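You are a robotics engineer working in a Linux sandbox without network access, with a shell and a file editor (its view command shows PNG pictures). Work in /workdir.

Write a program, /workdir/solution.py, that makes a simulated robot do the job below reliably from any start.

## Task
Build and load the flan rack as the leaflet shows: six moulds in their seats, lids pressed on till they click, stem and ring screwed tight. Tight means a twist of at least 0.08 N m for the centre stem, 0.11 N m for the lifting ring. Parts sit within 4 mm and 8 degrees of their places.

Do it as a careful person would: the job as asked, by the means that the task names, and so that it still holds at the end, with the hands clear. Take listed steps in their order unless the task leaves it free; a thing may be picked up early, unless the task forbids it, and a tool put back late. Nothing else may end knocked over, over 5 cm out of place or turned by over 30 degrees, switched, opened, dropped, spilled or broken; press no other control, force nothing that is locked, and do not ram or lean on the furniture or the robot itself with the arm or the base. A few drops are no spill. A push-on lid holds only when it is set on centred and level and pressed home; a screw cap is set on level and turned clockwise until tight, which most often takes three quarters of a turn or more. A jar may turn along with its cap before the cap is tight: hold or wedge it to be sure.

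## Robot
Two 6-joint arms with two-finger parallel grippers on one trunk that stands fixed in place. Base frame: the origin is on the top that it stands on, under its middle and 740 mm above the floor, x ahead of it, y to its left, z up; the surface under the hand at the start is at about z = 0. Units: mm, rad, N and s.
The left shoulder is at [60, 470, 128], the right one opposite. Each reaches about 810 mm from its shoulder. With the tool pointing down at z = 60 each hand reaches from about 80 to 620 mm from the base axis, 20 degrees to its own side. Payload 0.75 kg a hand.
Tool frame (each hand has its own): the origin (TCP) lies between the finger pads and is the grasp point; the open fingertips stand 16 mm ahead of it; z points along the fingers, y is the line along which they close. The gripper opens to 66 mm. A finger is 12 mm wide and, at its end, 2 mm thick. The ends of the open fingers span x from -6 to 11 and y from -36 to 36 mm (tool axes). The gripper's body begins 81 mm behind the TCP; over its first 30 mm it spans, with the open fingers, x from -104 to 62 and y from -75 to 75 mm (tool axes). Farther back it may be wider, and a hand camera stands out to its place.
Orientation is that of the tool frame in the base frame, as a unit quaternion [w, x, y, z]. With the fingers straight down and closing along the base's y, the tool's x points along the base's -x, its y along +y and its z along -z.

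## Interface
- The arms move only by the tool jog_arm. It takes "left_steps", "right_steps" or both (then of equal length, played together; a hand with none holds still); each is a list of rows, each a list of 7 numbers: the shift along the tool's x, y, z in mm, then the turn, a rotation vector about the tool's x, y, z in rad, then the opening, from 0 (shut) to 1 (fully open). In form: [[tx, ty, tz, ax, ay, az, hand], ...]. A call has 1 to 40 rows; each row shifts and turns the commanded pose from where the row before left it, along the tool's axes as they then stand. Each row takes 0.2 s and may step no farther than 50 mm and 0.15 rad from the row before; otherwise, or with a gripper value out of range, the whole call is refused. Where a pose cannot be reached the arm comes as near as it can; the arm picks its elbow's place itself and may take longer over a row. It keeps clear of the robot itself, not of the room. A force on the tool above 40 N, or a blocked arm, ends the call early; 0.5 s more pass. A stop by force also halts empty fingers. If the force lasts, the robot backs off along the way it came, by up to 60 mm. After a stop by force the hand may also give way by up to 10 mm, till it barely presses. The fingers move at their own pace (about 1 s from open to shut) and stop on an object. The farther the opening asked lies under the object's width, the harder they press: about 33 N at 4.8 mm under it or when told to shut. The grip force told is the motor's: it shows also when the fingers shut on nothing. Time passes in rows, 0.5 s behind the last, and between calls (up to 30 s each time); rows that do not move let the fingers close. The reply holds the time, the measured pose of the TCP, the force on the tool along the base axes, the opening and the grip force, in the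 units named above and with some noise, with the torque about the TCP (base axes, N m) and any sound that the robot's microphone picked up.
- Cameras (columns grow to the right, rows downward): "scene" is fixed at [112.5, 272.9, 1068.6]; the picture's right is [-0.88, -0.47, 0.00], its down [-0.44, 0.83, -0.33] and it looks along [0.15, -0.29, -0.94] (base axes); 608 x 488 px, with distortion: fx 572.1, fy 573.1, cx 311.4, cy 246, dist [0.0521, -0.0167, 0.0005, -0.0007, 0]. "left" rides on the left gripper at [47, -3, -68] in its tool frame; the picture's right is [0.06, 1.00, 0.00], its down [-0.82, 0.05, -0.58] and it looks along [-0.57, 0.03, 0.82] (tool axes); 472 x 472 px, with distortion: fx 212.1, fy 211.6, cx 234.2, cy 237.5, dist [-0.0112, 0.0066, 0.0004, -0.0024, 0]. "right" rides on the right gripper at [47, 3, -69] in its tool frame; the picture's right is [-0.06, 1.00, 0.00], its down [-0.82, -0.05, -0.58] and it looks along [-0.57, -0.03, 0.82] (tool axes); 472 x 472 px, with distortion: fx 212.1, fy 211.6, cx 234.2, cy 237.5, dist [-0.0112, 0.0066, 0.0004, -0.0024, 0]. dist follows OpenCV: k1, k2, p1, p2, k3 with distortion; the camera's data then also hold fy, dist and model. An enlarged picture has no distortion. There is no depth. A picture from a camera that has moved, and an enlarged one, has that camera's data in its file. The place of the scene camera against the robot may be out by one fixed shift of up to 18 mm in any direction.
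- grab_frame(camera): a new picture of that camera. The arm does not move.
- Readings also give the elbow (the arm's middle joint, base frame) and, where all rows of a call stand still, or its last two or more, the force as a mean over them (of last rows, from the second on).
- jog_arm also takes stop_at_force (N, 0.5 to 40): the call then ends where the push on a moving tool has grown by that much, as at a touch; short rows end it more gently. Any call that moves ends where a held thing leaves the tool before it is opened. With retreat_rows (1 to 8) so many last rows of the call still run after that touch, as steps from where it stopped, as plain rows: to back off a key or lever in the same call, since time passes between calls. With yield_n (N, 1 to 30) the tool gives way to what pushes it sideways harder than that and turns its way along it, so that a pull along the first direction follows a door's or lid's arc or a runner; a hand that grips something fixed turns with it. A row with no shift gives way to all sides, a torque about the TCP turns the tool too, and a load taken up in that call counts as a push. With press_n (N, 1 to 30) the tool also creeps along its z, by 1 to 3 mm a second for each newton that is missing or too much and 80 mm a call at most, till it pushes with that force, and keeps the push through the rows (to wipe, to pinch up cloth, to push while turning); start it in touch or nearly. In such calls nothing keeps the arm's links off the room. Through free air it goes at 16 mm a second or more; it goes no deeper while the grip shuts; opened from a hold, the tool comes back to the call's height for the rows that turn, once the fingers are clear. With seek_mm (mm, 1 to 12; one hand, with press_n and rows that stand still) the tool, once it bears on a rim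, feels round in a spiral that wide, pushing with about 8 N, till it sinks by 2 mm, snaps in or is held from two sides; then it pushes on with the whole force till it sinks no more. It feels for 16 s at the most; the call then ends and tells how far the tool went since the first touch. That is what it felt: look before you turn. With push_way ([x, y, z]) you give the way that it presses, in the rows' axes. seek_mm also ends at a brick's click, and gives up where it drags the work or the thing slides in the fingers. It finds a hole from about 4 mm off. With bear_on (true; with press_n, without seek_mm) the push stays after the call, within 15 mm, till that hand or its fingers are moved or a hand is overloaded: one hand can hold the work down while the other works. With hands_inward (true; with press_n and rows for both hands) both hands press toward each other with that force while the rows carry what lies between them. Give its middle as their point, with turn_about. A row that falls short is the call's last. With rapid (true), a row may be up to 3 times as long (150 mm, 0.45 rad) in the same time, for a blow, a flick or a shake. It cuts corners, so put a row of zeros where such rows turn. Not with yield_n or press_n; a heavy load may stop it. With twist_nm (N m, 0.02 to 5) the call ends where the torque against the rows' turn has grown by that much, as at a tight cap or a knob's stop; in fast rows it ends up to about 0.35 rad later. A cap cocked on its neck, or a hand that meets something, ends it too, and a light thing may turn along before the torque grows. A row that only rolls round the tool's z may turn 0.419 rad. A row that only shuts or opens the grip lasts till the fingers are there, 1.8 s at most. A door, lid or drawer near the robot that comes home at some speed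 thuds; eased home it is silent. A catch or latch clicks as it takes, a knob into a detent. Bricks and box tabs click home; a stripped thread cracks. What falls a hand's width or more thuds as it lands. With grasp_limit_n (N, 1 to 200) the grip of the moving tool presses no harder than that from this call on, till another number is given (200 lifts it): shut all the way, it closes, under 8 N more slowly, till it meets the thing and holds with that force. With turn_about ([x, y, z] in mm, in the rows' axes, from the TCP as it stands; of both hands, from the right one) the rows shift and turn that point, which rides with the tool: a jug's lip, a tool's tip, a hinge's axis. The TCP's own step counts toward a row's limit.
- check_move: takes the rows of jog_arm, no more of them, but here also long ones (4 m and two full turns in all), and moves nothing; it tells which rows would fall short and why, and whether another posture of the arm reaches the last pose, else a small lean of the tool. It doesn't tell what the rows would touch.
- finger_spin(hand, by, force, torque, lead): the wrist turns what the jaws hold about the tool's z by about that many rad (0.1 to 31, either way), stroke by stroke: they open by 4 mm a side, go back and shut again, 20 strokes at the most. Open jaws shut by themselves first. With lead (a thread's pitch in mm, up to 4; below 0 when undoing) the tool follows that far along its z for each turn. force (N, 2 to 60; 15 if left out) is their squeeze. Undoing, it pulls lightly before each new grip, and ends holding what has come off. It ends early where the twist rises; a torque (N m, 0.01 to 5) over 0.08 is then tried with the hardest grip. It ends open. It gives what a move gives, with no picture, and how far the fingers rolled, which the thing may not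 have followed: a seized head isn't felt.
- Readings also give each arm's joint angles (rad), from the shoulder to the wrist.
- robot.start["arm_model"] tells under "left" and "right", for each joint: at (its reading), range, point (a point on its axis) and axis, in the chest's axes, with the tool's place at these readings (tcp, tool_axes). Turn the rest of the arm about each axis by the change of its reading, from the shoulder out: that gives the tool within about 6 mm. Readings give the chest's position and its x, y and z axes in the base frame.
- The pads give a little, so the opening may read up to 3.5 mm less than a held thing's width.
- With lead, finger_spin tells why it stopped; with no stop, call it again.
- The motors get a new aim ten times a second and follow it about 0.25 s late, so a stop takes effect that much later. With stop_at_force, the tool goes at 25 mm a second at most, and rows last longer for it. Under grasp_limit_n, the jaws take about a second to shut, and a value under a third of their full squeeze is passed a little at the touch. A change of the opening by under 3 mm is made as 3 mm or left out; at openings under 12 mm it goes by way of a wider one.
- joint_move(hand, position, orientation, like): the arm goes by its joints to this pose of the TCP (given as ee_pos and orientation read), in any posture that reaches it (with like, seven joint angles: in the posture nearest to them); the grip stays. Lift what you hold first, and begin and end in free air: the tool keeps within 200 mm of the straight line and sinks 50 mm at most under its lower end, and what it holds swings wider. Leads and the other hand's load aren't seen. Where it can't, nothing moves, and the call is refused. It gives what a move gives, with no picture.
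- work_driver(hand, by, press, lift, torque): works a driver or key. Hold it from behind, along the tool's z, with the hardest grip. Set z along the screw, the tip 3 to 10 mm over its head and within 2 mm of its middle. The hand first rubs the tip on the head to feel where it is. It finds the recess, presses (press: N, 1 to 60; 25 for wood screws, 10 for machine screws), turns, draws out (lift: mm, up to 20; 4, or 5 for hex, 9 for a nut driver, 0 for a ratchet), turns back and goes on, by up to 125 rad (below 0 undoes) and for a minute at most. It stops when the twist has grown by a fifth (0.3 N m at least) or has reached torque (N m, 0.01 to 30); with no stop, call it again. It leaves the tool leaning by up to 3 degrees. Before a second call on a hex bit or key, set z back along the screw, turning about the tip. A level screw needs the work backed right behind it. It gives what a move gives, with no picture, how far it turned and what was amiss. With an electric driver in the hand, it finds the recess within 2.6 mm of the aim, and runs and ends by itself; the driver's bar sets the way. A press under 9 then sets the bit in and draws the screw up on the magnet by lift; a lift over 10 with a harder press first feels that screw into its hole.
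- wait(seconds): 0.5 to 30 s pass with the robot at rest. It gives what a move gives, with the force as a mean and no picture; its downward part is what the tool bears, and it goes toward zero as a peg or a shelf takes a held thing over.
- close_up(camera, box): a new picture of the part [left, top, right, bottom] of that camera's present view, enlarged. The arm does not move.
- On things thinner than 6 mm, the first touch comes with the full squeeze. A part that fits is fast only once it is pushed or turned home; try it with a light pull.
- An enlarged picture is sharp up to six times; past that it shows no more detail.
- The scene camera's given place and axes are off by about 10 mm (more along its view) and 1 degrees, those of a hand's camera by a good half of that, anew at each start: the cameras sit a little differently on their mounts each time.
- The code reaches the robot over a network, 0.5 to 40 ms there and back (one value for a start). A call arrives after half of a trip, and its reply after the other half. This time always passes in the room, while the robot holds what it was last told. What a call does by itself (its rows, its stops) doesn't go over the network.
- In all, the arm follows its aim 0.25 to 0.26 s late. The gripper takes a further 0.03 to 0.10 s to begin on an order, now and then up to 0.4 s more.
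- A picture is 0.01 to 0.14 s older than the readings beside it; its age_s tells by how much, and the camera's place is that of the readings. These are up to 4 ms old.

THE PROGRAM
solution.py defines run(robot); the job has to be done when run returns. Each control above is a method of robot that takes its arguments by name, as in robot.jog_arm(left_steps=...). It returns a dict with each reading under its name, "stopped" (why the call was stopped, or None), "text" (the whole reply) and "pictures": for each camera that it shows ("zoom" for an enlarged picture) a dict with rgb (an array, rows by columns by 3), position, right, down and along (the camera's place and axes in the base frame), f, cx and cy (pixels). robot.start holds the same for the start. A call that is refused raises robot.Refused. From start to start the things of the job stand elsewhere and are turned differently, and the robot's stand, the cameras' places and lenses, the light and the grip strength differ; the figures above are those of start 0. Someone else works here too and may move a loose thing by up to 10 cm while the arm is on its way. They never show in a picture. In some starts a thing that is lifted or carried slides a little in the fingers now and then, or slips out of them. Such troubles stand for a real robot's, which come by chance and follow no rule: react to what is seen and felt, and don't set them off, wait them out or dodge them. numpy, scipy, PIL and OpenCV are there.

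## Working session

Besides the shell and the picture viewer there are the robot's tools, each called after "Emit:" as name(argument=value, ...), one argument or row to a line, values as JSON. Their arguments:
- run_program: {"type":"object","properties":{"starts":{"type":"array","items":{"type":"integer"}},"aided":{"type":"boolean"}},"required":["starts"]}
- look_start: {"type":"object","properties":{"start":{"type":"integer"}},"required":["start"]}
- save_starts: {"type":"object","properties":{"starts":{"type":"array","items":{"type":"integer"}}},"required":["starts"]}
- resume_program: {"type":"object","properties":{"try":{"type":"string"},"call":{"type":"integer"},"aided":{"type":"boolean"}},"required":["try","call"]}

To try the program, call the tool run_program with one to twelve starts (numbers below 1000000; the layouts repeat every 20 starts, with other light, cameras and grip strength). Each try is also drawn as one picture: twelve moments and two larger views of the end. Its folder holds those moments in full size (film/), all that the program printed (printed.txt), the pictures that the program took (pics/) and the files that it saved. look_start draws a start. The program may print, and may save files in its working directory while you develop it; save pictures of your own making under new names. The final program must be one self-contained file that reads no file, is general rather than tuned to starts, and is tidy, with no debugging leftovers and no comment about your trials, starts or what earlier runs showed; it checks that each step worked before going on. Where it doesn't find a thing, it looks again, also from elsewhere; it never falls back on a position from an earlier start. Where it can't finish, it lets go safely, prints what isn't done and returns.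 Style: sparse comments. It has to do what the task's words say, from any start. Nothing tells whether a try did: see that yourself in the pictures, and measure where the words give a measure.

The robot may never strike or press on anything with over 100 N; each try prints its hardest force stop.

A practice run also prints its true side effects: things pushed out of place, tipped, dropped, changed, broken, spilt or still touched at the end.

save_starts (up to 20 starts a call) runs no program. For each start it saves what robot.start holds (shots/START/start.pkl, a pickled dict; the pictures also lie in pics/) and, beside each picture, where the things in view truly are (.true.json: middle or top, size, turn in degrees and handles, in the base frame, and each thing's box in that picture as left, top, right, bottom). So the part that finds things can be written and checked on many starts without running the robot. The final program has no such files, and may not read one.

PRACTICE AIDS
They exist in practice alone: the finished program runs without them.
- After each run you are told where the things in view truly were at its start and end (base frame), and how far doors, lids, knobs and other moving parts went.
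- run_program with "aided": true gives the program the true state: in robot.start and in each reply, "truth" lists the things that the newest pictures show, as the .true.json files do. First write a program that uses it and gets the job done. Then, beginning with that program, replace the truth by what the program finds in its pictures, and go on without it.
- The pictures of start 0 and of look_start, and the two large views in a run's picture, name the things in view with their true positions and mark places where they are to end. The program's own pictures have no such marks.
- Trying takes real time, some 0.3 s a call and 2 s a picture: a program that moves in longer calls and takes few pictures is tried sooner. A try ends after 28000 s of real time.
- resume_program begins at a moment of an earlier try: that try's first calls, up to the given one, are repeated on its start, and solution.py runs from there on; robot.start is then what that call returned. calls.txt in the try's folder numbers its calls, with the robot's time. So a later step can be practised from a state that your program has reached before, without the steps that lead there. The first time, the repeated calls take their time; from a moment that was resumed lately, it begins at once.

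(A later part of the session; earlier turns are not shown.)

```bash
cd /workdir; cat src/g_arm.py src/j_hands.py
```

```text
# ---------------------------------------------------------------- one arm

FULL_OPENING = 66.0
PAD = np.array([2.5, 0, 10])  # where the fingers bear on a part
PLAY = np.array([12, 16, 22, 10, 8, 12]) / 1000  # how far a joint's aim goes back before the joint follows
STIFFNESS = np.array([230, 230, 210, 55, 80, 15]) * 1000  # N mm per rad
MOST_TRAIL = np.array([25, 65, 50, 25, 30, 30]) / 1000


def pointing(yaw, lean=0.0):
    """Fingers down, the camera facing along yaw, and the fingertips swung that way by lean."""
    return rot(UP * yaw) @ rot([0, np.pi - lean, 0])


class Arm:
    def __init__(self, robot, side):
        self.robot, self.side = robot, side
        self.chain = Chain(robot.start, side)
        self.read(robot.start)
        self.aim = self.q.copy()
        self.trail = np.zeros(6)
        self.grip = FULL_OPENING
        self.held = None
        self.clicks = 0
        self.setbacks = []  # postures in which the present step has gone wrong

    def read(self, reading):
        side = self.side
        self.q = self.chain.refine(reported_pose(reading, side), np.array(reading[side + "_joint angles"])[JOINTS])
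        self.opening = reading[side + "_opening"]

    @property
    def pose(self):
        return self.chain.true(self.q)[0]

    def eye(self, pose):
        """The view, without a new picture, that the camera would have from a pose of the tool."""
        view = copy.copy(self.chain.lens)
        view.pose, view.blockers = pose @ self.chain.mount(), [(Fingers(self.opening), pose)]
        return view

    def look(self, points=None):
        """A picture; if points are given, an enlarged one that holds them."""
        if points is None:
            return self.take(self.robot.grab_frame(camera=self.side)["pictures"][self.side])
        view = self.eye(self.pose)
        pixels = view.project(points).clip(0, view.size - 1)
        least = max(45, 12000 / norm(points.mean(0) - view.pose.p))
        half = min(max(np.ptp(pixels, axis=0).max() / 2 + 14, least), view.size.min() / 2 - 1)
        middle = np.clip((pixels.min(0) + pixels.max(0)) / 2, half, view.size - 1 - half)
        return self.zoom([*(middle - half), *(middle + half)])

    def zoom(self, box):
        return self.take(self.robot.close_up(camera=self.side, box=[int(v) for v in box])["pictures"]["zoom"])

    def take(self, picture):
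        view = View(picture)
        self.q = self.chain.refine(view.told @ self.chain.told_mount.inv, self.q)
        view.pose, view.blockers = self.pose @ self.chain.mount(), [(Fingers(self.opening), self.pose)]
        return view

    def viewpoint(self, target, yaw, lean, distance, off=12 * DEG):
        """The tool pose from which the target shows that far off the fingers' direction."""
        R = pointing(yaw, lean)
        return Pose(target - R @ (self.chain.mount().p + distance * np.array([-np.sin(off), 0, np.cos(off)])), R)

    def jog(self, steps, **options):
        grip = float(np.clip(self.grip / FULL_OPENING, 0, 1))
        reply = self.robot.jog_arm(**{self.side + "_steps": [[*map(float, step), grip] for step in steps]}, **options)
        self.read(reply)
        self.clicks += any(word in reply["text"] for word in ("snap", "click"))
        if reply["stopped"]:
            self.aim = self.q.copy()
        return reply

    def follow(self, aims, **options):
        """Plays joint aims as rows, none of them longer than a row may be."""
        steps, last = [], self.aim
        for aim in aims:
            step = self.chain.told(aim)[0].minus(self.chain.told(last)[0])
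            count = int(max(norm(step[:3]) / 46, norm(step[3:]) / 0.135, np.abs(aim - last).max() / 0.25)) + 1
            poses = [self.chain.told(q)[0] for q in np.linspace(last, aim, count + 1)]
            steps += [(a.inv @ b).minus(Pose()) for a, b in zip(poses, poses[1:])]
            last = aim
        self.aim = last
        for first in range(0, len(steps), 40):
            reply = self.jog(steps[first:first + 40], **options)
            if reply["stopped"]:
                break
        return reply

    def line(self, a, b, speed):
        """Joint angles along a straight way of the tool from a to b, eased at both ends, or None."""
        start, end = self.chain.true(a)[0], self.chain.true(b)[0]
        bend = rotvec(swing(start.axis, end.axis))
        roll = abs(b[5] - a[5] - (b[0] - a[0]))
        count = int(max(norm(end.p - start.p) / speed, np.hypot(norm(bend), roll) / 0.125)) + 2
        ease = np.minimum(np.minimum(np.arange(count), np.arange(count)[::-1]) + 1, 2)
        q, way = a, []
        for s in np.cumsum(ease)[:-1] / ease.sum():
            now = self.chain.true(q)[0]
            goal = Pose(start.p + s * (end.p - start.p), swing(now.axis, rot(s * bend) @ start.axis) @ now.R)
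            q = self.chain.solve(goal, q)
            if q is None:
                return None
            q = np.r_[q[:5], a[5] + s * (b[5] - a[5])]
            way.append(q)
        return way + [b]

    def plan(self, goals, speed=35):
        way = [self.q]
        for goal in goals:
            q = self.chain.reach(goal)
            line = None if q is None else self.line(way[-1], q, speed)
            if line is None:
                return None
            way += line
        return way[1:]

    def move(self, way):
        if way is None:
            raise Unreachable(f"the {self.side} arm can't get there")
        reply = self.follow(way + way[-1:])
        if reply["stopped"]:
            raise Trouble(f"the {self.side} arm was stopped: {reply['stopped']}")
        self.aim = self.q + np.clip(self.aim - self.q, -MOST_TRAIL, MOST_TRAIL)

    def go(self, *goals, speed=35):
        self.move(self.plan(goals, speed))

    def lower(self, goal, learn=0.7, free=UP):
        """Comes down onto a pose in the same manner each time, so that friction leaves the same trail to allow for."""
        side = np.cross(UP, heading(bearing(goal.p - self.chain.shoulder)))
        if side @ free < 0:
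            side = -side
        q, aims = self.chain.reach(goal, margin=0), []
        for height, swerve in ((22, 5), (22, 5), (18, 2.5), (14, 0), (10, 0), (6, 0), (3, 0), (1.5, 0), (0, 0), (0, 0)):
            q = None if q is None else self.chain.solve(goal + height * UP + swerve * side, q)
            if q is None:
                raise Unreachable(f"the {self.side} arm can't get there")
            aims.append(q + self.trail)
        self.follow(aims)
        self.trail += learn * (np.clip(self.aim - self.q, -MOST_TRAIL, MOST_TRAIL) - self.trail)

    def bear_down(self, start, depth, force=0.0, turn=0.0):
        """Aims that far below an earlier aim, turned about the upright through the pads, and adds a downward force."""
        pose = self.chain.true(start)[0]
        pivot = Pose(pose(PAD))
        aim = self.chain.solve(pivot @ level(-depth * UP, turn) @ pivot.inv @ pose, start)
        if aim is None:
            raise Unreachable(f"the {self.side} arm can't get there")
        aim = aim - force * self.chain.true(self.q)[1][2] / STIFFNESS
        change = self.chain.true(aim)[0].minus(self.chain.true(self.aim)[0])
        return self.follow(np.linspace(self.aim, aim, int(max(norm(change[:3]) / 2.5, norm(change[3:]) / 0.025)) + 2)[1:])

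    def lift(self, move, speed=8):
        """Leaves a contact in a straight line, each joint leading by what its friction will hold back."""
        start, q, aims = self.pose, self.q, []
        for s in np.linspace(0, 1, int(norm(move) / speed) + 2)[1:]:
            q = self.chain.solve(start + s * move, q)
            if q is None or q[2] < 0.25:
                break
            aims.append(q + self.trail + PLAY * np.clip((q - self.q) / 0.006, -1, 1))
        self.move(aims or [self.q])

    def roll(self, angle, step, **options):
        """Turns the last joint alone."""
        count = int(abs(angle) / step) + 1
        self.aim = self.aim + [0, 0, 0, 0, 0, angle]
        return self.jog([[0, 0, 0, 0, 0, angle / count]] * count, **options)

    def relax(self):
        """Takes the push off what the hand bears on."""
        self.follow([self.q + self.trail])

    def set_grip(self, width):
        self.grip = width
        self.jog([np.zeros(6)])


# ---------------------------------------------------------------- picking and placing

ON_AXIS = np.array([0.5, 0, 10])  # where the fingers take a part that the wrist is to turn
YAWS = np.arange(0, 360, 15) * DEG
ROLL_END = 2.8
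# For each part: the heights over its seat at which it first meets its guide and at which the fit gets close,
# and how far off it may be there.
ENTRIES = {STEM: (8, 8, 0.8), MOULD: (5, 5, 1.3), LID: (6, 4.5, 0.6), PILLAR: (14, 14, 0.8),
           UPPER: (70, 60, 0.7), SLEEVE: (46, 36, 0.7), RING: (8, 8, 0.7)}


class Worker(Watcher):
    def grasp_pose(self, thing, yaw, lean, pad=PAD):
        R = pointing(0, lean)
        return thing.pose @ level(UP * GRIPS[thing.shape][0], yaw) @ Pose(-R @ pad, R)

    def holds_on(self, thing):
        """The ways (yaw, lean) to take a thing as it stands or lies."""
        if thing.pose.tilt < 45 * DEG:
            # A wide part is taken leaning, so that the camera sees past it.
            leans = (13, 21, 30, 38) if thing.shape in (MOULD, LID) else (0, 10, 20, 30)
            return list(itertools.product(YAWS, np.array(leans) * DEG))
        flat = bearing(thing.pose.R.T @ UP)
        leans = np.arange(62 if thing.shape is RING else 50, 85, 4) * DEG
        ways = itertools.product((flat, flat + np.pi), np.r_[leans, -leans])
        ways = [way for way in ways if self.grasp_pose(thing, *way).axis[2] < -np.cos(38 * DEG)]
        if not ways:
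            raise Trouble(f"the {thing.shape.name} lies on its head")
        return ways

    def pick(self, arm, thing, support=None, seat=None):
        """Takes a thing, after a close look at it, in a way that suits its seat, and lifts it a little."""
        height, _, opening = GRIPS[thing.shape]
        room = self.gauge(arm, opening, ignore=[thing], floor=-30)

        @functools.cache
        def later(lean):
            local = self.grasp_pose(thing, 0, lean).inv @ thing.pose
            return min(self.way_in(arm, thing, local, support, seat, YAWS[::2])[0], 500) if support else 0

        def cost(way):
            poses = [self.grasp_pose(thing, *way) + rise * UP for rise in (0, 20, 45)]
            return (effort(arm, *poses[::2]) + crowding(min(map(room, poses)))
                    + 30 * abs(way[1]) + 8 * (way[1] < 0) + later(way[1]))

        way = min(self.holds_on(thing), key=cost)
        arm.grip = opening
        self.travel(arm, self.grasp_pose(thing, *way) + 45 * UP)
        tip = tipping(thing, 0.08)
        for rise, slack in ((24, 5), (0, 2)):
            if not self.refit(thing, arm.look(thing.cloud), [slack, slack, 2, tip, tip, 0.05]):
                self.forget(thing)
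                raise Trouble(f"the {thing.shape.name} is not where it was")
            goal = self.grasp_pose(thing, *way)
            arm.lower(goal + rise * UP, learn=1 if rise else 0.7)
        self.shut_on(arm, thing, goal)
        arm.held, thing.home = thing, thing.pose
        thing.hand_to(arm)
        # The fingers centre the part and square it to their faces.
        centre = thing.local(UP * height) * [1, 0, 1]
        R = swing(thing.local.axis, unit(thing.local.axis * [1, 0, 1])) @ thing.local.R
        thing.local = Pose(centre - R[:, 2] * height, R)
        arm.lift(34 * UP)
        self.check_held(arm)

    def shut_on(self, arm, thing, goal):
        for _ in range(3):
            if (np.abs(goal.inv(arm.pose(PAD)) - PAD) < [1.2, 1.5, 2]).all():
                break
            arm.lower(goal)
        arm.set_grip(0)
        if not self.holds(arm, thing):
            arm.set_grip(GRIPS[thing.shape][2])
            raise Trouble(f"the fingers missed the {thing.shape.name}")

    def set_down(self, arm, pose):
        """Sets the held part down loose."""
        thing = arm.held
        goal = pose @ thing.local.inv
        self.travel(arm, goal + 36 * UP)
        arm.lower(goal + 18 * UP, learn=1)
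        arm.lower(goal + 3 * UP)
        self.sink(arm, lambda: thing.pose.p[2] - pose.p[2] + 3, 5)
        self.release(arm, None)
        arm.lift(60 * UP, speed=15)

    def put_aside(self, arm):
        """Sets the held part down as it lay, or upright where a wide part first stood and there is room now."""
        thing = arm.held
        if thing.shape in (BASE, UPPER, RING):
            return self.set_down(arm, thing.home)
        room = self.gauge(arm, GRIPS[thing.shape][2], load=False)
        others = np.vstack([other.cloud for other in self.things if other is not thing])
        spots = [pose.p + shift for shape, pose in self.scenery[arm.side][1]
                 if shape in (BASE, MOULD, LID, thing.shape) and pose.tilt < 0.2
                 for shift in (thirds(45) if shape is BASE else [0])]
        gaps = [norm(others[:, :2] - spot[:2], axis=1).min() - thing.shape.radius for spot in spots]

        def cost(option):
            pose, gap = option
            tools = [pose @ thing.local.inv + rise * UP for rise in (0, 60)]
            return effort(arm, *tools) + crowding(min(gap - 10, *map(room, tools))) + apart(pose.p, thing.pose.p) / 100

        options = [(level(spot, yaw), gap) for spot, gap in zip(spots, gaps) if gap > 5 for yaw in YAWS[::2]]
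        self.set_down(arm, min(options, key=cost)[0])

    def outward(self, thing, target):
        """On the upper tier a part comes in from the side, past the ring."""
        return (target.p - self.base.pose.p) * [0.3, 0.3, 0] * bool(self.upper) * (thing.shape in (MOULD, LID))

    def blindness(self, arm, tool, shape, local, support):
        """A cost for what the camera would miss, from that pose, of the rack, of a mould and of the held part."""
        view, tier = arm.eye(tool), self.tier
        view.blockers = [(other.shape, other.pose) for other in self.things if isinstance(other.carrier, Thing)
                         and other is not tier and other is not support and other.pose.p[2] > tier.pose.p[2]]
        cost = 50 * (1 - view.shows((tool @ local)(shape.cloud[::4])).mean())
        view.blockers += [(Fingers(GRIPS[shape][1]), tool), (shape, tool @ local)]
        circle = np.array([heading(a) for a in YAWS])
        cost += 40 * max(0.35 - view.shows(tier.pose(BASE.radius * circle + DECK[tier.shape] * UP)).mean(), 0)
        if support.shape is MOULD:
            cost += 30 * max(0.5 - view.shows(support.pose(MOULD.radius * circle + MOULD.height * UP)).mean(), 0)
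        return cost

    def way_in(self, arm, thing, local, support, seat, yaws):
        """The cost and the yaw of the best way to bring a part, held so, onto its seat."""
        first, close, _ = ENTRIES[thing.shape]
        room = self.gauge(arm, GRIPS[thing.shape][2], ignore=[thing], floor=0, load=False)
        outward = self.outward(thing, support.pose @ seat)

        def cost(yaw):
            home = support.pose @ seat @ level(0 * UP, yaw) @ local.inv
            poses = [home, home + (close + 20) * UP, home + (first + 36) * UP + outward]
            total = effort(arm, *poses) + crowding(min(map(room, poses)))
            if total < np.inf and thing.shape is not UPPER:
                looks = [home + (first + 18) * UP + shift for shift in (0, outward)]
                total += np.mean([self.blindness(arm, tool, thing.shape, local, support) for tool in looks])
            return total

        return min((cost(yaw), yaw) for yaw in yaws)

    def place(self, arm, support, seat):
        """Sets the held part on a seat of the support."""
        thing, held_at = arm.held, arm.held.local.axis
        first, close, slack = ENTRIES[thing.shape]

        def tool(height, bias=0):
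            return support.pose @ seat @ level(height * UP + bias, yaw) @ thing.local.inv

        def offset():
            return (support.pose @ seat).inv(thing.pose.p)

        def look():
            self.check_held(arm)
            if thing.local.axis @ held_at < np.cos(12 * DEG):
                raise Trouble(f"the {thing.shape.name} has turned in the fingers")
            if thing.shape is not UPPER:
                view = arm.look(self.tier.cloud)
                self.check_rack(view)
                if support.shape is MOULD:
                    self.centre_mould(support, view)

        if norm(offset()[:2]) < 4 and offset()[2] < close and self.push_home(arm, support, seat):
            return
        outward = self.outward(thing, support.pose @ seat)
        cost, yaw = self.way_in(arm, thing, thing.local, support, seat, YAWS[::8] if thing.shape is UPPER else YAWS)
        log("yaw", yaw / DEG, cost)
        self.travel(arm, tool(first + 32) + outward)
        look()
        arm.lower(tool(first + 18) + outward, 1, outward)
        # Each miss makes the spot that was tried less likely to be the right one.
        spots = block(np.arange(-4, 4.1, 0.25), np.arange(-4, 4.1, 0.25), [0])
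        odds = np.exp(-0.5 * (norm(spots, axis=1) / 1.2) ** 2)
        drift = np.zeros(3)
        for _ in range(12):
            look()
            bias = spots[odds.argmax()] - drift
            for attempt in range(7):
                arm.lower(tool(close + 4, bias), free=outward)
                tried = offset()
                if apart(tried, bias) < slack + 0.1 * attempt and close + 1 < tried[2] < close + 7:
                    break
            log("offset", attempt, tried, bias)
            if self.push_home(arm, support, seat):
                return
            log("STUCK", thing.shape.name, offset())
            drift = (offset() - tried) * [0.5, 0.5, 0]
            odds *= 1 - 0.7 * np.exp(-0.5 * (norm((spots - tried - drift)[:, :2], axis=1) / 1.0) ** 2)
            arm.relax()
            arm.lift((first + 18 - offset()[2]) * UP)
        raise Trouble(f"the {thing.shape.name} doesn't go into its place")

    def sink(self, arm, height, rim=0.0):
        """Lowers the held part till its height is gone or it sticks, gently near the rim; gives the height left."""
        start, top, force = arm.aim, height(), 0
        lead = np.clip(top - rim + 3, 4, 9)
        while height() > 1.2 and force <= (15 if 4 < height() < rim - 4 else 6):
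            before = height()
            arm.bear_down(start, top - before + min(lead, before + 2), force)
            gain = before - height()
            log("sink", round(before, 1), round(height(), 1), round(lead, 1), force)
            # An aim far ahead of a stuck part would push it sideways, so force takes the place of lead.
            lead, force = (7, 0) if gain > 0.7 * lead else (2.5, 3 if gain > 1 else force + 3)
        return height()

    def push_home(self, arm, support, seat):
        thing, clicks = arm.held, arm.clicks
        rim = ENTRIES[thing.shape][1]

        def height():
            return (support.pose @ seat).inv(thing.pose.p)[2]

        if thing.shape is LID:
            return self.sink(arm, height, rim) < 3 and self.snap(arm, clicks)
        if thing.shape is not UPPER:
            return self.sink(arm, height, rim) < 3.2
        if self.sink(arm, lambda: height() - 13, rim - 13) > 3:
            return False
        arm.bear_down(arm.aim, 0, turn=wrap(support.pose.yaw - thing.pose.yaw, TURN / 3))
        # If the upper rack lands on the pillars' pins, it is turned to and fro till they find their holes.
        self.sink(arm, height, 9)
        for turn in np.array([2.5, -5, 7.5, -10, 12.5, -15]) * DEG:
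            if height() > 3.2:
                log("JIGGLE", height())
                arm.bear_down(arm.aim, 0, turn=turn)
                if height() < 7:
                    self.sink(arm, height, 11)
        return height() < 3.2

    def snap(self, arm, clicks):
        """Pushes down, a little harder each time, till one more click has been heard."""
        start = arm.aim
        for force in range(3, 40, 3):
            if arm.clicks == clicks:
                reply = arm.bear_down(start, 0, force)
                log("press", force, arm.pose(PAD), reply[arm.side + "_ft_force"])
                if reply["stopped"] or reply[arm.side + "_ft_force"][2] > 35:
                    break
        return arm.clicks > clicks

    def release(self, arm, carrier):
        thing = arm.held
        arm.relax()
        thing.hand_to(carrier)
        arm.held = None
        arm.set_grip(GRIPS[thing.shape][2])

    def leave(self, arm, support, seat):
        """Lets go, backs off and sees that the part sits in its place."""
        thing = arm.held
        self.release(arm, support)
        thing.local = seat @ level(0 * UP, thing.local.yaw)
        arm.lift(30 * unit(UP - arm.pose.axis))
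        view = arm.look(np.vstack([self.tier.cloud, thing.cloud]))
        if thing.shape is not UPPER:
            self.sees_rack(view)
        # The upper rack hides the rest, and may have dragged it along.
        play = {UPPER: 10, LID: 5}.get(thing.shape, 3.5)
        spread = [0.4 * play, 0.4 * play, 4, 0.03, 0.03, 0.04]
        seen = self.refit(thing, view, spread) or self.refit(thing, self.inspect(arm, thing), spread)
        pose, (x, y, z) = thing.pose, thing.local.p - seat.p
        log("seated", thing.shape.name, thing.local.p - seat.p, thing.local.tilt / DEG)
        if not seen or np.hypot(x, y) > play or z > 3.5 or thing.local.tilt > 4 * DEG:
            thing.hand_to(None)
            raise Trouble(f"the {thing.shape.name} is not in its place")
        thing.local = seat @ level(0 * UP, thing.local.yaw)
        if thing.shape is MOULD:
            self.centre_mould(thing, view)
        if thing.shape is UPPER:
            self.upper = thing
            self.move_rack(pose)
        return thing

    def regrip(self, arm, thing):
        """Takes a screwed part anew, with the wrist wound back."""
        arm.grip = GRIPS[thing.shape][2]
        options = [(arm.chain.reach(self.grasp_pose(thing, yaw, 0, ON_AXIS)), yaw)
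                   for yaw in (YAWS[::12] if thing.shape is RING else YAWS)]
        yaw = min((q[5], yaw) for q, yaw in options if q is not None and q[5] > -ROLL_END)[1]
        above = self.grasp_pose(thing, yaw, 0, ON_AXIS) + 18 * UP
        if apart(arm.pose.p, above.p) < 8 and arm.pose.axis[2] < -0.995:
            arm.lift((above.p - arm.pose.p)[2] * UP)
            arm.roll(arm.chain.reach(above, margin=0)[5] - arm.aim[5], 0.35)
        else:
            self.travel(arm, above + 40 * UP)
            arm.go(above)
        view = arm.look()
        self.check_rack(view)
        self.refit(thing, view, [0.5, 0.5, 2, 0.01, 0.01, 0.1], 0.14)
        log("screwed", thing.local.p)
        goal = self.grasp_pose(thing, yaw, 0, ON_AXIS)
        arm.lower(goal)
        self.shut_on(arm, thing, goal)
        arm.bear_down(arm.aim, 4)

    def find_loop(self, arm, ring):
        """Sees how the ring is turned, since the fingers may have slipped on it."""
        view = self.shade(arm.look(ring.cloud), ring)
        ring.pose = max((ring.pose @ level(0 * UP, yaw) for yaw in np.arange(-90, 90, 5) * DEG),
                        key=lambda pose: quick_score(RING, pose, view))

    def screw(self, arm, thing, twist, home):
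        """Turns a part clockwise, stroke by stroke, till it is down at its home height and takes that twist."""
        stops = 0
        for _ in range(24):
            self.regrip(arm, thing)
            start = arm.q[5]
            if stops:
                stopped = arm.roll(0.9, 0.03, twist_nm=twist + 0.01)["stopped"]
            else:
                stopped = arm.roll(ROLL_END - arm.aim[5], 0.16, twist_nm=0.06)["stopped"]
            stops = stops + 1 if stopped else 0
            if stops > 1:
                # A stop lets the wrist spring back, so the last pull has none: the fingers slip before it can strip.
                arm.roll(0.4, 0.04)
                log("PULL", arm.robot.wait(seconds=0.5)[arm.side + "_wrist_torque"], (arm.aim - arm.q)[5])
            thing.local = thing.local @ level(0 * UP, start - arm.q[5])
            arm.relax()
            arm.set_grip(GRIPS[thing.shape][2])
            if thing.shape is RING:
                self.find_loop(arm, thing)
            if stops > (1 if thing.local.p[2] < home + 2 else 3):
                arm.lift(60 * UP)
                return
        raise Trouble(f"the {thing.shape.name} doesn't get tight")
```

```bash
cd /workdir; cat src/k_job.py; cat harness.py; cat solution.py
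```

```text
# ---------------------------------------------------------------- the job

CALIBRATION_VIEWS = ((0, -10, 0, 270), (-70, -10, 15, 230), (-70, -10, -15, 260), (0, 15, 0, 220), (0, -10, 20, 240),
                     (70, -10, 15, 260), (70, -10, -15, 230), (0, -25, 0, 220), (0, -10, -20, 240), (0, 0, 0, 190))


class Job(Worker):
    def __init__(self, robot):
        super().__init__()
        self.robot = robot
        self.left, self.right = Arm(robot, "left"), Arm(robot, "right")

    def other(self, arm):
        return self.right if arm is self.left else self.left

    def park(self, arm):
        spot = Pose([240, np.sign(arm.chain.shoulder[1]) * 340, 215], pointing(0))
        if norm(arm.pose.p - spot.p) > 30:
            self.travel(arm, spot)

    def use(self, arm):
        self.park(self.other(arm))
        return arm

    def sight_base(self, arm):
        for x, y in ((240, 90), (330, 60), (220, -30), (150, 60), (330, 190)):
            arm.go(within_reach(arm, Pose([x, y * np.sign(arm.chain.shoulder[1]), 230], pointing(0))))
            for fit in find_racks(arm.look(), BASE):
                return fit.pose.p * [1, 1, 0]
        raise Trouble("the footed rack is not to be seen")

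    def calibrate(self, arm):
        """Looks at the footed rack from all sides to learn how far the arm's readings are off."""
        centre = self.base.pose.p if self.base else self.sight_base(arm)
        for _ in range(4):
            arm.chain.errors[:] = 0
            out, room, sightings, views = bearing(centre - arm.chain.shoulder), self.gauge(arm), [], []
            for yaw, lean, side, distance in CALIBRATION_VIEWS:
                for tilt in np.arange(0, 55, 5) * DEG:
                    turn = Pose(centre, rot(np.cross(heading(out), UP) * tilt) @ rot(heading(out) * side * DEG))
                    goal = turn @ arm.viewpoint(0 * UP, out + yaw * DEG, lean * DEG, distance)
                    goal.p[2] = max(goal.p[2], 190)
                    if arm.chain.reach(goal) is not None and room(goal) > 10:
                        self.travel(arm, goal)
                        views.append(arm.look())
                        for fit in find_racks(views[-1], BASE)[:1]:
                            sightings.append((arm.q, views[-1].pose.inv @ fit.pose))
                        break
            if len(sightings) >= 8:
                for view in views:
                    view.pose, view.blockers = arm.chain.told_mount, []
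                fingers = fit_shape(Fingers(arm.opening), Pose(), views[::2], [5, 5, 5, 0.01, 0.01, 0.015], (24, 12, 6, 3, 2))
                fingers = arm.chain.told_mount.inv @ fingers.pose
                rack, fitting = arm.chain.calibrate(sightings, fingers)
                if self.base and apart(rack.p, self.base.pose.p) < 35:
                    rack, fitting = arm.chain.calibrate(sightings, fingers, self.base.pose)
                if fitting.sum() >= 8 and fitting[-2:].any():
                    self.things = [thing for thing in self.things if thing is not self.base]
                    self.base = Thing(BASE, rack)
                    self.things.append(self.base)
                    return
            centre = self.sight_base(arm)
        raise Trouble(f"the {arm.side} arm's camera and readings don't agree")

    def prepare(self):
        for arm in (self.left, self.right):
            self.calibrate(self.use(arm))
            self.survey(arm)
        self.fence()

    def persist(self, arm, step, *args):
        """Does a step, and after trouble takes stock and does it again."""
        arm.setbacks = []
        for failures in range(7):
            try:
                if failures:
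                    self.recover(arm, failures)
                self.use(arm)
                if any(self.missing(arm, shape) for shape in STOCK[arm.side]):
                    self.survey(arm, [arm.look()])
                return step(arm, *args)
            except (Trouble, ValueError) as trouble:
                arm.setbacks.append(arm.q)
                log("TROUBLE", repr(trouble))
                if failures == 6:
                    raise
                print(f"{trouble}: looking again")

    def back_off(self, arm):
        """Rises clear, with the fingers open if they are empty."""
        arm.relax()
        if arm.held and not self.holds(arm, arm.held):
            self.forget(arm.held)
            arm.held = None
        if not arm.held:
            arm.set_grip(max(arm.grip, min(arm.opening + 20, FULL_OPENING)))
        arm.lift(np.clip(230 - arm.pose.p[2], 0, 70) * UP)

    def recover(self, arm, failures):
        self.back_off(arm)
        if arm.held and arm.held.shape is not STEM and (arm.held.shape in DECK or failures > 1):
            self.put_aside(arm)
        if not self.covered:
            self.find_rack(arm)

    def centre_base(self, arm):
        """Carries the footed rack to where both arms reach all over it."""
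        base = self.base
        cloud = np.vstack([thing.cloud for thing in self.things if thing is not base])

        def cost(spot):
            gap = norm(cloud[:, :2] - spot[:2], axis=1).min() - BASE.radius
            return apart(spot, (215, 0)) + abs(spot[1]) + 4 * max(30 - gap, 0)

        spot = min((np.array([x, y, 0.0]) for x in range(175, 270, 10) for y in range(-40, 41, 10)), key=cost)
        self.pick(arm, base)
        self.set_down(arm, level(spot, base.pose.yaw - wrap(base.pose.yaw - np.pi / 3, TURN / 3)))
        self.check_rack(arm.look())

    def install(self, arm, shape, support, seat):
        """Fetches a part and leaves it on its seat."""
        if not arm.held:
            if shape is UPPER and not self.covered:
                self.find_rack(arm)
            thing = min(self.loose(shape), key=lambda thing: apart(thing.pose.p, support.pose(seat)))
            self.pick(arm, thing, support if thing.pose.tilt < 45 * DEG or shape is RING else None, Pose(seat))
        thing = arm.held
        if shape is not RING and thing.local.axis[2] > -np.cos(42 * DEG):
            # Held as it lay, the part would have to go in with the hand nearly level.
            self.put_aside(arm)
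            self.pick(arm, thing, support, Pose(seat))
        self.place(arm, support, Pose(seat))
        return self.leave(arm, support, Pose(seat))

    def fit(self, shape, support, seat):
        """The part that sits on that seat, which is fetched if there is none."""
        arm = self.left if shape in STOCK["left"] else self.right
        seated = [thing for thing in self.carried(support) if norm(thing.local.p - seat) < 10]
        return seated[0] if seated else self.persist(arm, self.install, shape, support, seat)

    def fit_base(self):
        self.persist(min((self.left, self.right), key=lambda arm: apart(arm.chain.shoulder, self.base.pose.p)),
                     self.centre_base)

    def fit_stem(self):
        self.persist(self.right, self.screw, self.fit(STEM, self.base, 20 * UP), 0.08, 16)

    def fit_moulds(self):
        for seat in SEATS:
            self.fit(MOULD, self.tier, seat + (DECK[self.tier.shape] + MOULD_FOOT) * UP)

    def fit_lids(self):
        for mould in self.carried(self.tier):
            if mould.shape is MOULD:
                self.fit(LID, mould, LID_FOOT * UP)

    def fit_pillars(self):
        for peg in PEGS:
            self.fit(PILLAR, self.base, peg + 16 * UP)

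    def check_tier(self):
        for _ in range(3):
            if self.persist(self.right if self.upper else self.left, self.audit):
                return
            self.fit_moulds()
            self.fit_lids()
            self.fit_pillars()
        raise Trouble("parts keep leaving their places")

    def fit_upper(self):
        self.fit(UPPER, self.base, 84 * UP)

    def fit_sleeve(self):
        self.fit(SLEEVE, self.upper, 24 * UP)

    def fit_ring(self):
        self.persist(self.right, self.screw, self.fit(RING, self.upper, 62 * UP), 0.11, 58)

    def steps(self):
        return [("finding the parts", self.prepare), ("setting out the footed rack", self.fit_base),
                ("the centre stem", self.fit_stem), ("the lower moulds", self.fit_moulds),
                ("the lower lids", self.fit_lids), ("the pillars", self.fit_pillars),
                ("checking the lower tier", self.check_tier), ("the upper rack", self.fit_upper),
                ("the sleeve", self.fit_sleeve), ("the lifting ring", self.fit_ring),
                ("the upper moulds", self.fit_moulds), ("the upper lids", self.fit_lids),
                ("checking the upper tier", self.check_tier)]

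    def finish(self):
        """Puts back whatever is still held and takes both hands clear."""
        for arm in sorted((self.left, self.right), key=lambda arm: abs(arm.pose.p[1])):
            self.back_off(arm)
            if arm.held:
                self.put_aside(arm)
            self.park(arm)


def run(robot):
    job = Job(robot)
    failures = (Trouble, ValueError, robot.Refused)
    steps = job.steps()
    try:
        while steps:
            steps[0][1]()
            steps.pop(0)
        print("The rack is built and loaded.")
    except failures as trouble:
        print(f"Stopped: {trouble}. Not done: {', '.join(name for name, _ in steps)}.")
    try:
        job.finish()
    except failures as trouble:
        print(f"The hands are not parked: {trouble}.")
import sys; sys.path.insert(0,'/workdir')
import core, pickle, time, traceback, os, copy
from core import *
np.set_printoptions(precision=1,suppress=True,linewidth=200,floatmode='fixed')
LOG=open('log.txt','w',buffering=1);N=[0];T=[0]
def log(*a): print(f'{N[0]:4d}',*a,file=LOG)
CAP=[1500];DROP=[None];START=int(os.getcwd().split('start')[-1].split('_')[0]) if 'start' in os.getcwd() else 0
RNG=np.random.default_rng(START);PLAN={}
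def inject(f,k):
    key=[a for a in k if a.endswith('_steps')][0];rows=k[key];tilt=DROP[0];DROP[0]=None
    w=min(1,(HELD[0]+9)/66);n=int(np.ceil(abs(tilt)/.14))
    f(**{key:rows+[[0,0,0,0,tilt/max(n,1),0,0]]*n+[[0]*7]*2+[[0]*6+[w]]*4});r=f(**{key:[[0]*7]});r=dict(r,stopped='INJECTED: the held thing left the tool');log('INJECT',r[key[:-6]+'_ee_pos'],'tilt',tilt);return r
HELD=[0]
class Spy:
    def __init__(s,r): s._r=r;s.start=r.start;s.Refused=r.Refused
    def __getattr__(s,n):
        f=getattr(s._r,n)
        def g(**k):
            N[0]+=1
            if N[0]>CAP[0]: raise SystemExit('call cap')
            r=inject(f,k) if n=='jog_arm' and DROP[0] is not None else f(**k)
            if 't' in r:T[0]=r['t']
            if n not in('grab_frame','close_up'):
                h=k.get('hand') or ('left' if 'left_steps' in k else 'right')
                extra=[l for l in r['text'].split('\n') if not l.startswith(('t:','left_','right_','chest','left joints','right joints'))]
                o={a:b for a,b in k.items() if not a.endswith('_steps')}
                if extra or o or r['stopped']: log('  >',n,o,r.get(h+'_ee_pos'),r.get(h+'_ft_force'),r.get(h+'_wrist_torque'),r.get(h+'_opening'),' | '.join(extra)[:400])
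            return r
        return g
def ps(p): return f'{p.p} t{p.tilt/DEG:.1f} y{p.yaw/DEG:.0f}'
core.log=log
LAST=[]
_fit=core.fit_shape
def fit_spy(shape,guess,views,*a,**k):
    f=_fit(shape,guess,views,*a,**k);LAST.append((shape,f,views));del LAST[:-4];return f
core.fit_shape=fit_spy
os.makedirs('ov',exist_ok=True)
def draw(thing,view,tag):
    im=view.rgb.astype(np.uint8).copy()
    for q in outline(thing.shape,thing.pose,view,5)[1]: cv2.circle(im,(int(round(q[0]*8)),int(round(q[1]*8))),6,(0,255,0),-1,shift=3)
    cv2.putText(im,f'{N[0]} {tag} {thing.shape.name}',(5,20),0,.6,(255,0,255),2);cv2.imwrite(f'ov/{N[0]:04d}_{tag}_{thing.shape.name.split()[0]}.jpg',im[...,::-1])
def hook(cls,name,after=None,before=None):
    f=getattr(cls,name)
    def g(s,*a,**k):
        c=before(s,*a,**k) if before else None
        r=f(s,*a,**k)
        if after: after(s,r,c,*a,**k)
        return r
    setattr(cls,name,g)
os.makedirs('vw',exist_ok=True)
def keep(shape,pose,view,tag):
    v=copy.copy(view);v.rgb=cv2.imencode('.png',view.rgb.astype(np.uint8))[1];v.field=None
    with open(f'vw/{N[0]:04d}_{tag}_{shape.name.split()[0]}.pkl','wb') as f:P(f).dump((shape,pose,v))
def log_fit(thing,f,view):
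    d=f.pose.minus(thing.pose);log('refit',thing.shape.name,'' if f.score>.33 else 'WEAK',f'{f.score:.2f}/{f.count}',ps(f.pose),'moved',d[:3],d[3:]/DEG);draw(Thing(thing.shape,f.pose),view,'fit');keep(thing.shape,thing.pose,view,'fit')
core.log_fit=log_fit
def log_held(arm,f,view):
    t=arm.held;L=arm.pose.inv@f.pose;d=L.minus(t.local);log('held',t.shape.name,'' if f.score>.36 else 'WEAK','SLID' if norm(L(UP*GRIPS[t.shape][0])-t.local(UP*GRIPS[t.shape][0]))>2.5 or norm(d[3:])>4*DEG else '',f'{f.score:.2f}/{f.count}','pad',L(UP*GRIPS[t.shape][0]),'axis',L.axis[:2]/DEG,'moved',d[:3],d[3:]/DEG,'open',arm.opening);draw(Thing(t.shape,f.pose),view,'held');keep(t.shape,t.pose,view,'held')
core.log_held=log_held
def a_lower(s,r,c,goal,*a,**k):
    d=s.pose.minus(goal);log('lower',s.side,goal.p,'miss',d[:3],d[3:]/DEG,'trail',s.trail*1000)
hook(Arm,'lift',lambda s,r,c,m,*a,**k:log('lift',s.side,m,'miss',s.pose.p-c-m),lambda s,*a,**k:s.pose.p)
hook(Arm,'lower',a_lower)
hook(Table,'travel',lambda s,r,c,arm,goal,*a,**k:log('travel',arm.side,ps(goal),'miss',arm.pose.p-goal.p,f'room {s.gauge(arm)(arm.pose):.0f} t={T[0]:.0f}'))
hook(Watcher,'survey',lambda s,r,c,arm,*a,**k:log('survey',arm.side,*[f'\n      {t.shape.name} {ps(t.pose)}' for t in s.things if t.shape in STOCK[arm.side] and not t.carrier]))
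hook(Chain,'calibrate',lambda s,r,c,*a,**k:log('calib',r[0].p,r[1].sum(),len(r[1]),s.errors*np.r_[[57.3]*9,[1]*6,[57.3]*3]))
def b_lift(s,m,*a,**k):
    if s.held and abs(m[2]-34)<1e-6 and s.held.shape in PLAN:
        sh=s.held.shape;PLAN[sh]-=1
        if PLAN[sh]==0: DROP[0]=-{MOULD:1.0,STEM:.25,PILLAR:.35,SLEEVE:.7,LID:.3}.get(sh,0);HELD[0]=GRIPS[sh][1]
hook(Arm,'lift',None,b_lift)
def b_survey(s,arm,views=(),*a,**k):
    if arm.side in s.scenery:
        with open(f'sv_{N[0]}.pkl','wb') as f:P(f).dump((N[0],s))
hook(Watcher,'survey',None,b_survey)
def a_scan(s,r,c,arm,*a,**k):
    if arm.side in s.scenery:
        with open(f'scan_{N[0]}.pkl','wb') as f:P(f).dump((N[0],r))
hook(Watcher,'scan',a_scan)
def v_get(v):
    d=dict(v.__dict__,field=None)
    if d['rgb'].ndim==3:d['rgb']=cv2.imencode('.jpg',d['rgb'],[cv2.IMWRITE_JPEG_QUALITY,97])[1].ravel();d['packed']=1
    return d
def v_set(v,d):
    v.__dict__.update(d)
    if v.__dict__.pop('packed',0):v.rgb=cv2.imdecode(v.rgb,1)
View.__getstate__=v_get;View.__setstate__=v_set
def v_copy(v):
    w=View.__new__(View);w.__dict__.update(v.__dict__);return w
View.__copy__=v_copy
D=[]
hook(Arm,'jog',lambda s,r,c,*a,**k:D.append((s.side,s.aim.copy(),s.q.copy(),r[s.side+'_ft_force'],r[s.side+'_wrist_torque'])))
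SH={k:v for k,v in vars(core).items() if isinstance(v,Shape)}
class P(pickle.Pickler):
    def persistent_id(s,o):
        if isinstance(o,Spy):return 'robot'
        if isinstance(o,Shape):return [k for k,v in SH.items() if v is o][0]
class U(pickle.Unpickler):
    def persistent_load(s,k): return s.robot if k=='robot' else SH[k]
def save(job,name):
    job.left.jog([np.zeros(6)])
    with open(f'ck_{name}.pkl','wb') as f:P(f).dump((N[0],job))
    pickle.dump(D,open('d.pkl','wb'));log('CHECKPOINT',name,f't={T[0]:.0f}')
def load(robot,path):
    u=U(open('/workdir/runs/'+path,'rb'));u.robot=Spy(robot);N[0],job=u.load()
    job.left.setbacks=[];job.right.setbacks=[]
    for t in job.things:t.local=Pose(t.local.p,rot(rotvec(t.local.R)))
    return job
def guarded(f):
    def run(robot):
        try:f(robot)
        except (Exception,SystemExit):
            e=traceback.format_exc();log(e);print(e.split('\n')[-2])
    return run
NAMES='prepare centre stem moulds lids pillars check upper sleeve ring moulds2 lids2 check2'.split()
def play(job,after=None,until=None):
    S=list(zip(NAMES,[f for _,f in job.steps()]))
    for n,f in S[NAMES.index(after)+1 if after else 0:NAMES.index(until)+1 if until else None]:
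        f();save(job,n)
    if not until: job.finish();print('DONE')
import sys; sys.path.insert(0,'/workdir')
from harness import *
@guarded
def run(robot):
    if 100<=START<200:
        for sh,n in [(STEM,1),(MOULD,6),(PILLAR,3),(SLEEVE,1),(RING,1),(LID,6),(BASE,1)]:
            if RNG.uniform()<{MOULD:1,PILLAR:.8,BASE:.2}.get(sh,.5): PLAN[sh]=int(RNG.integers(1,n+1))
        log('PLAN',{k.name:v for k,v in PLAN.items()})
    play(Job(Spy(robot)),None,None)
```

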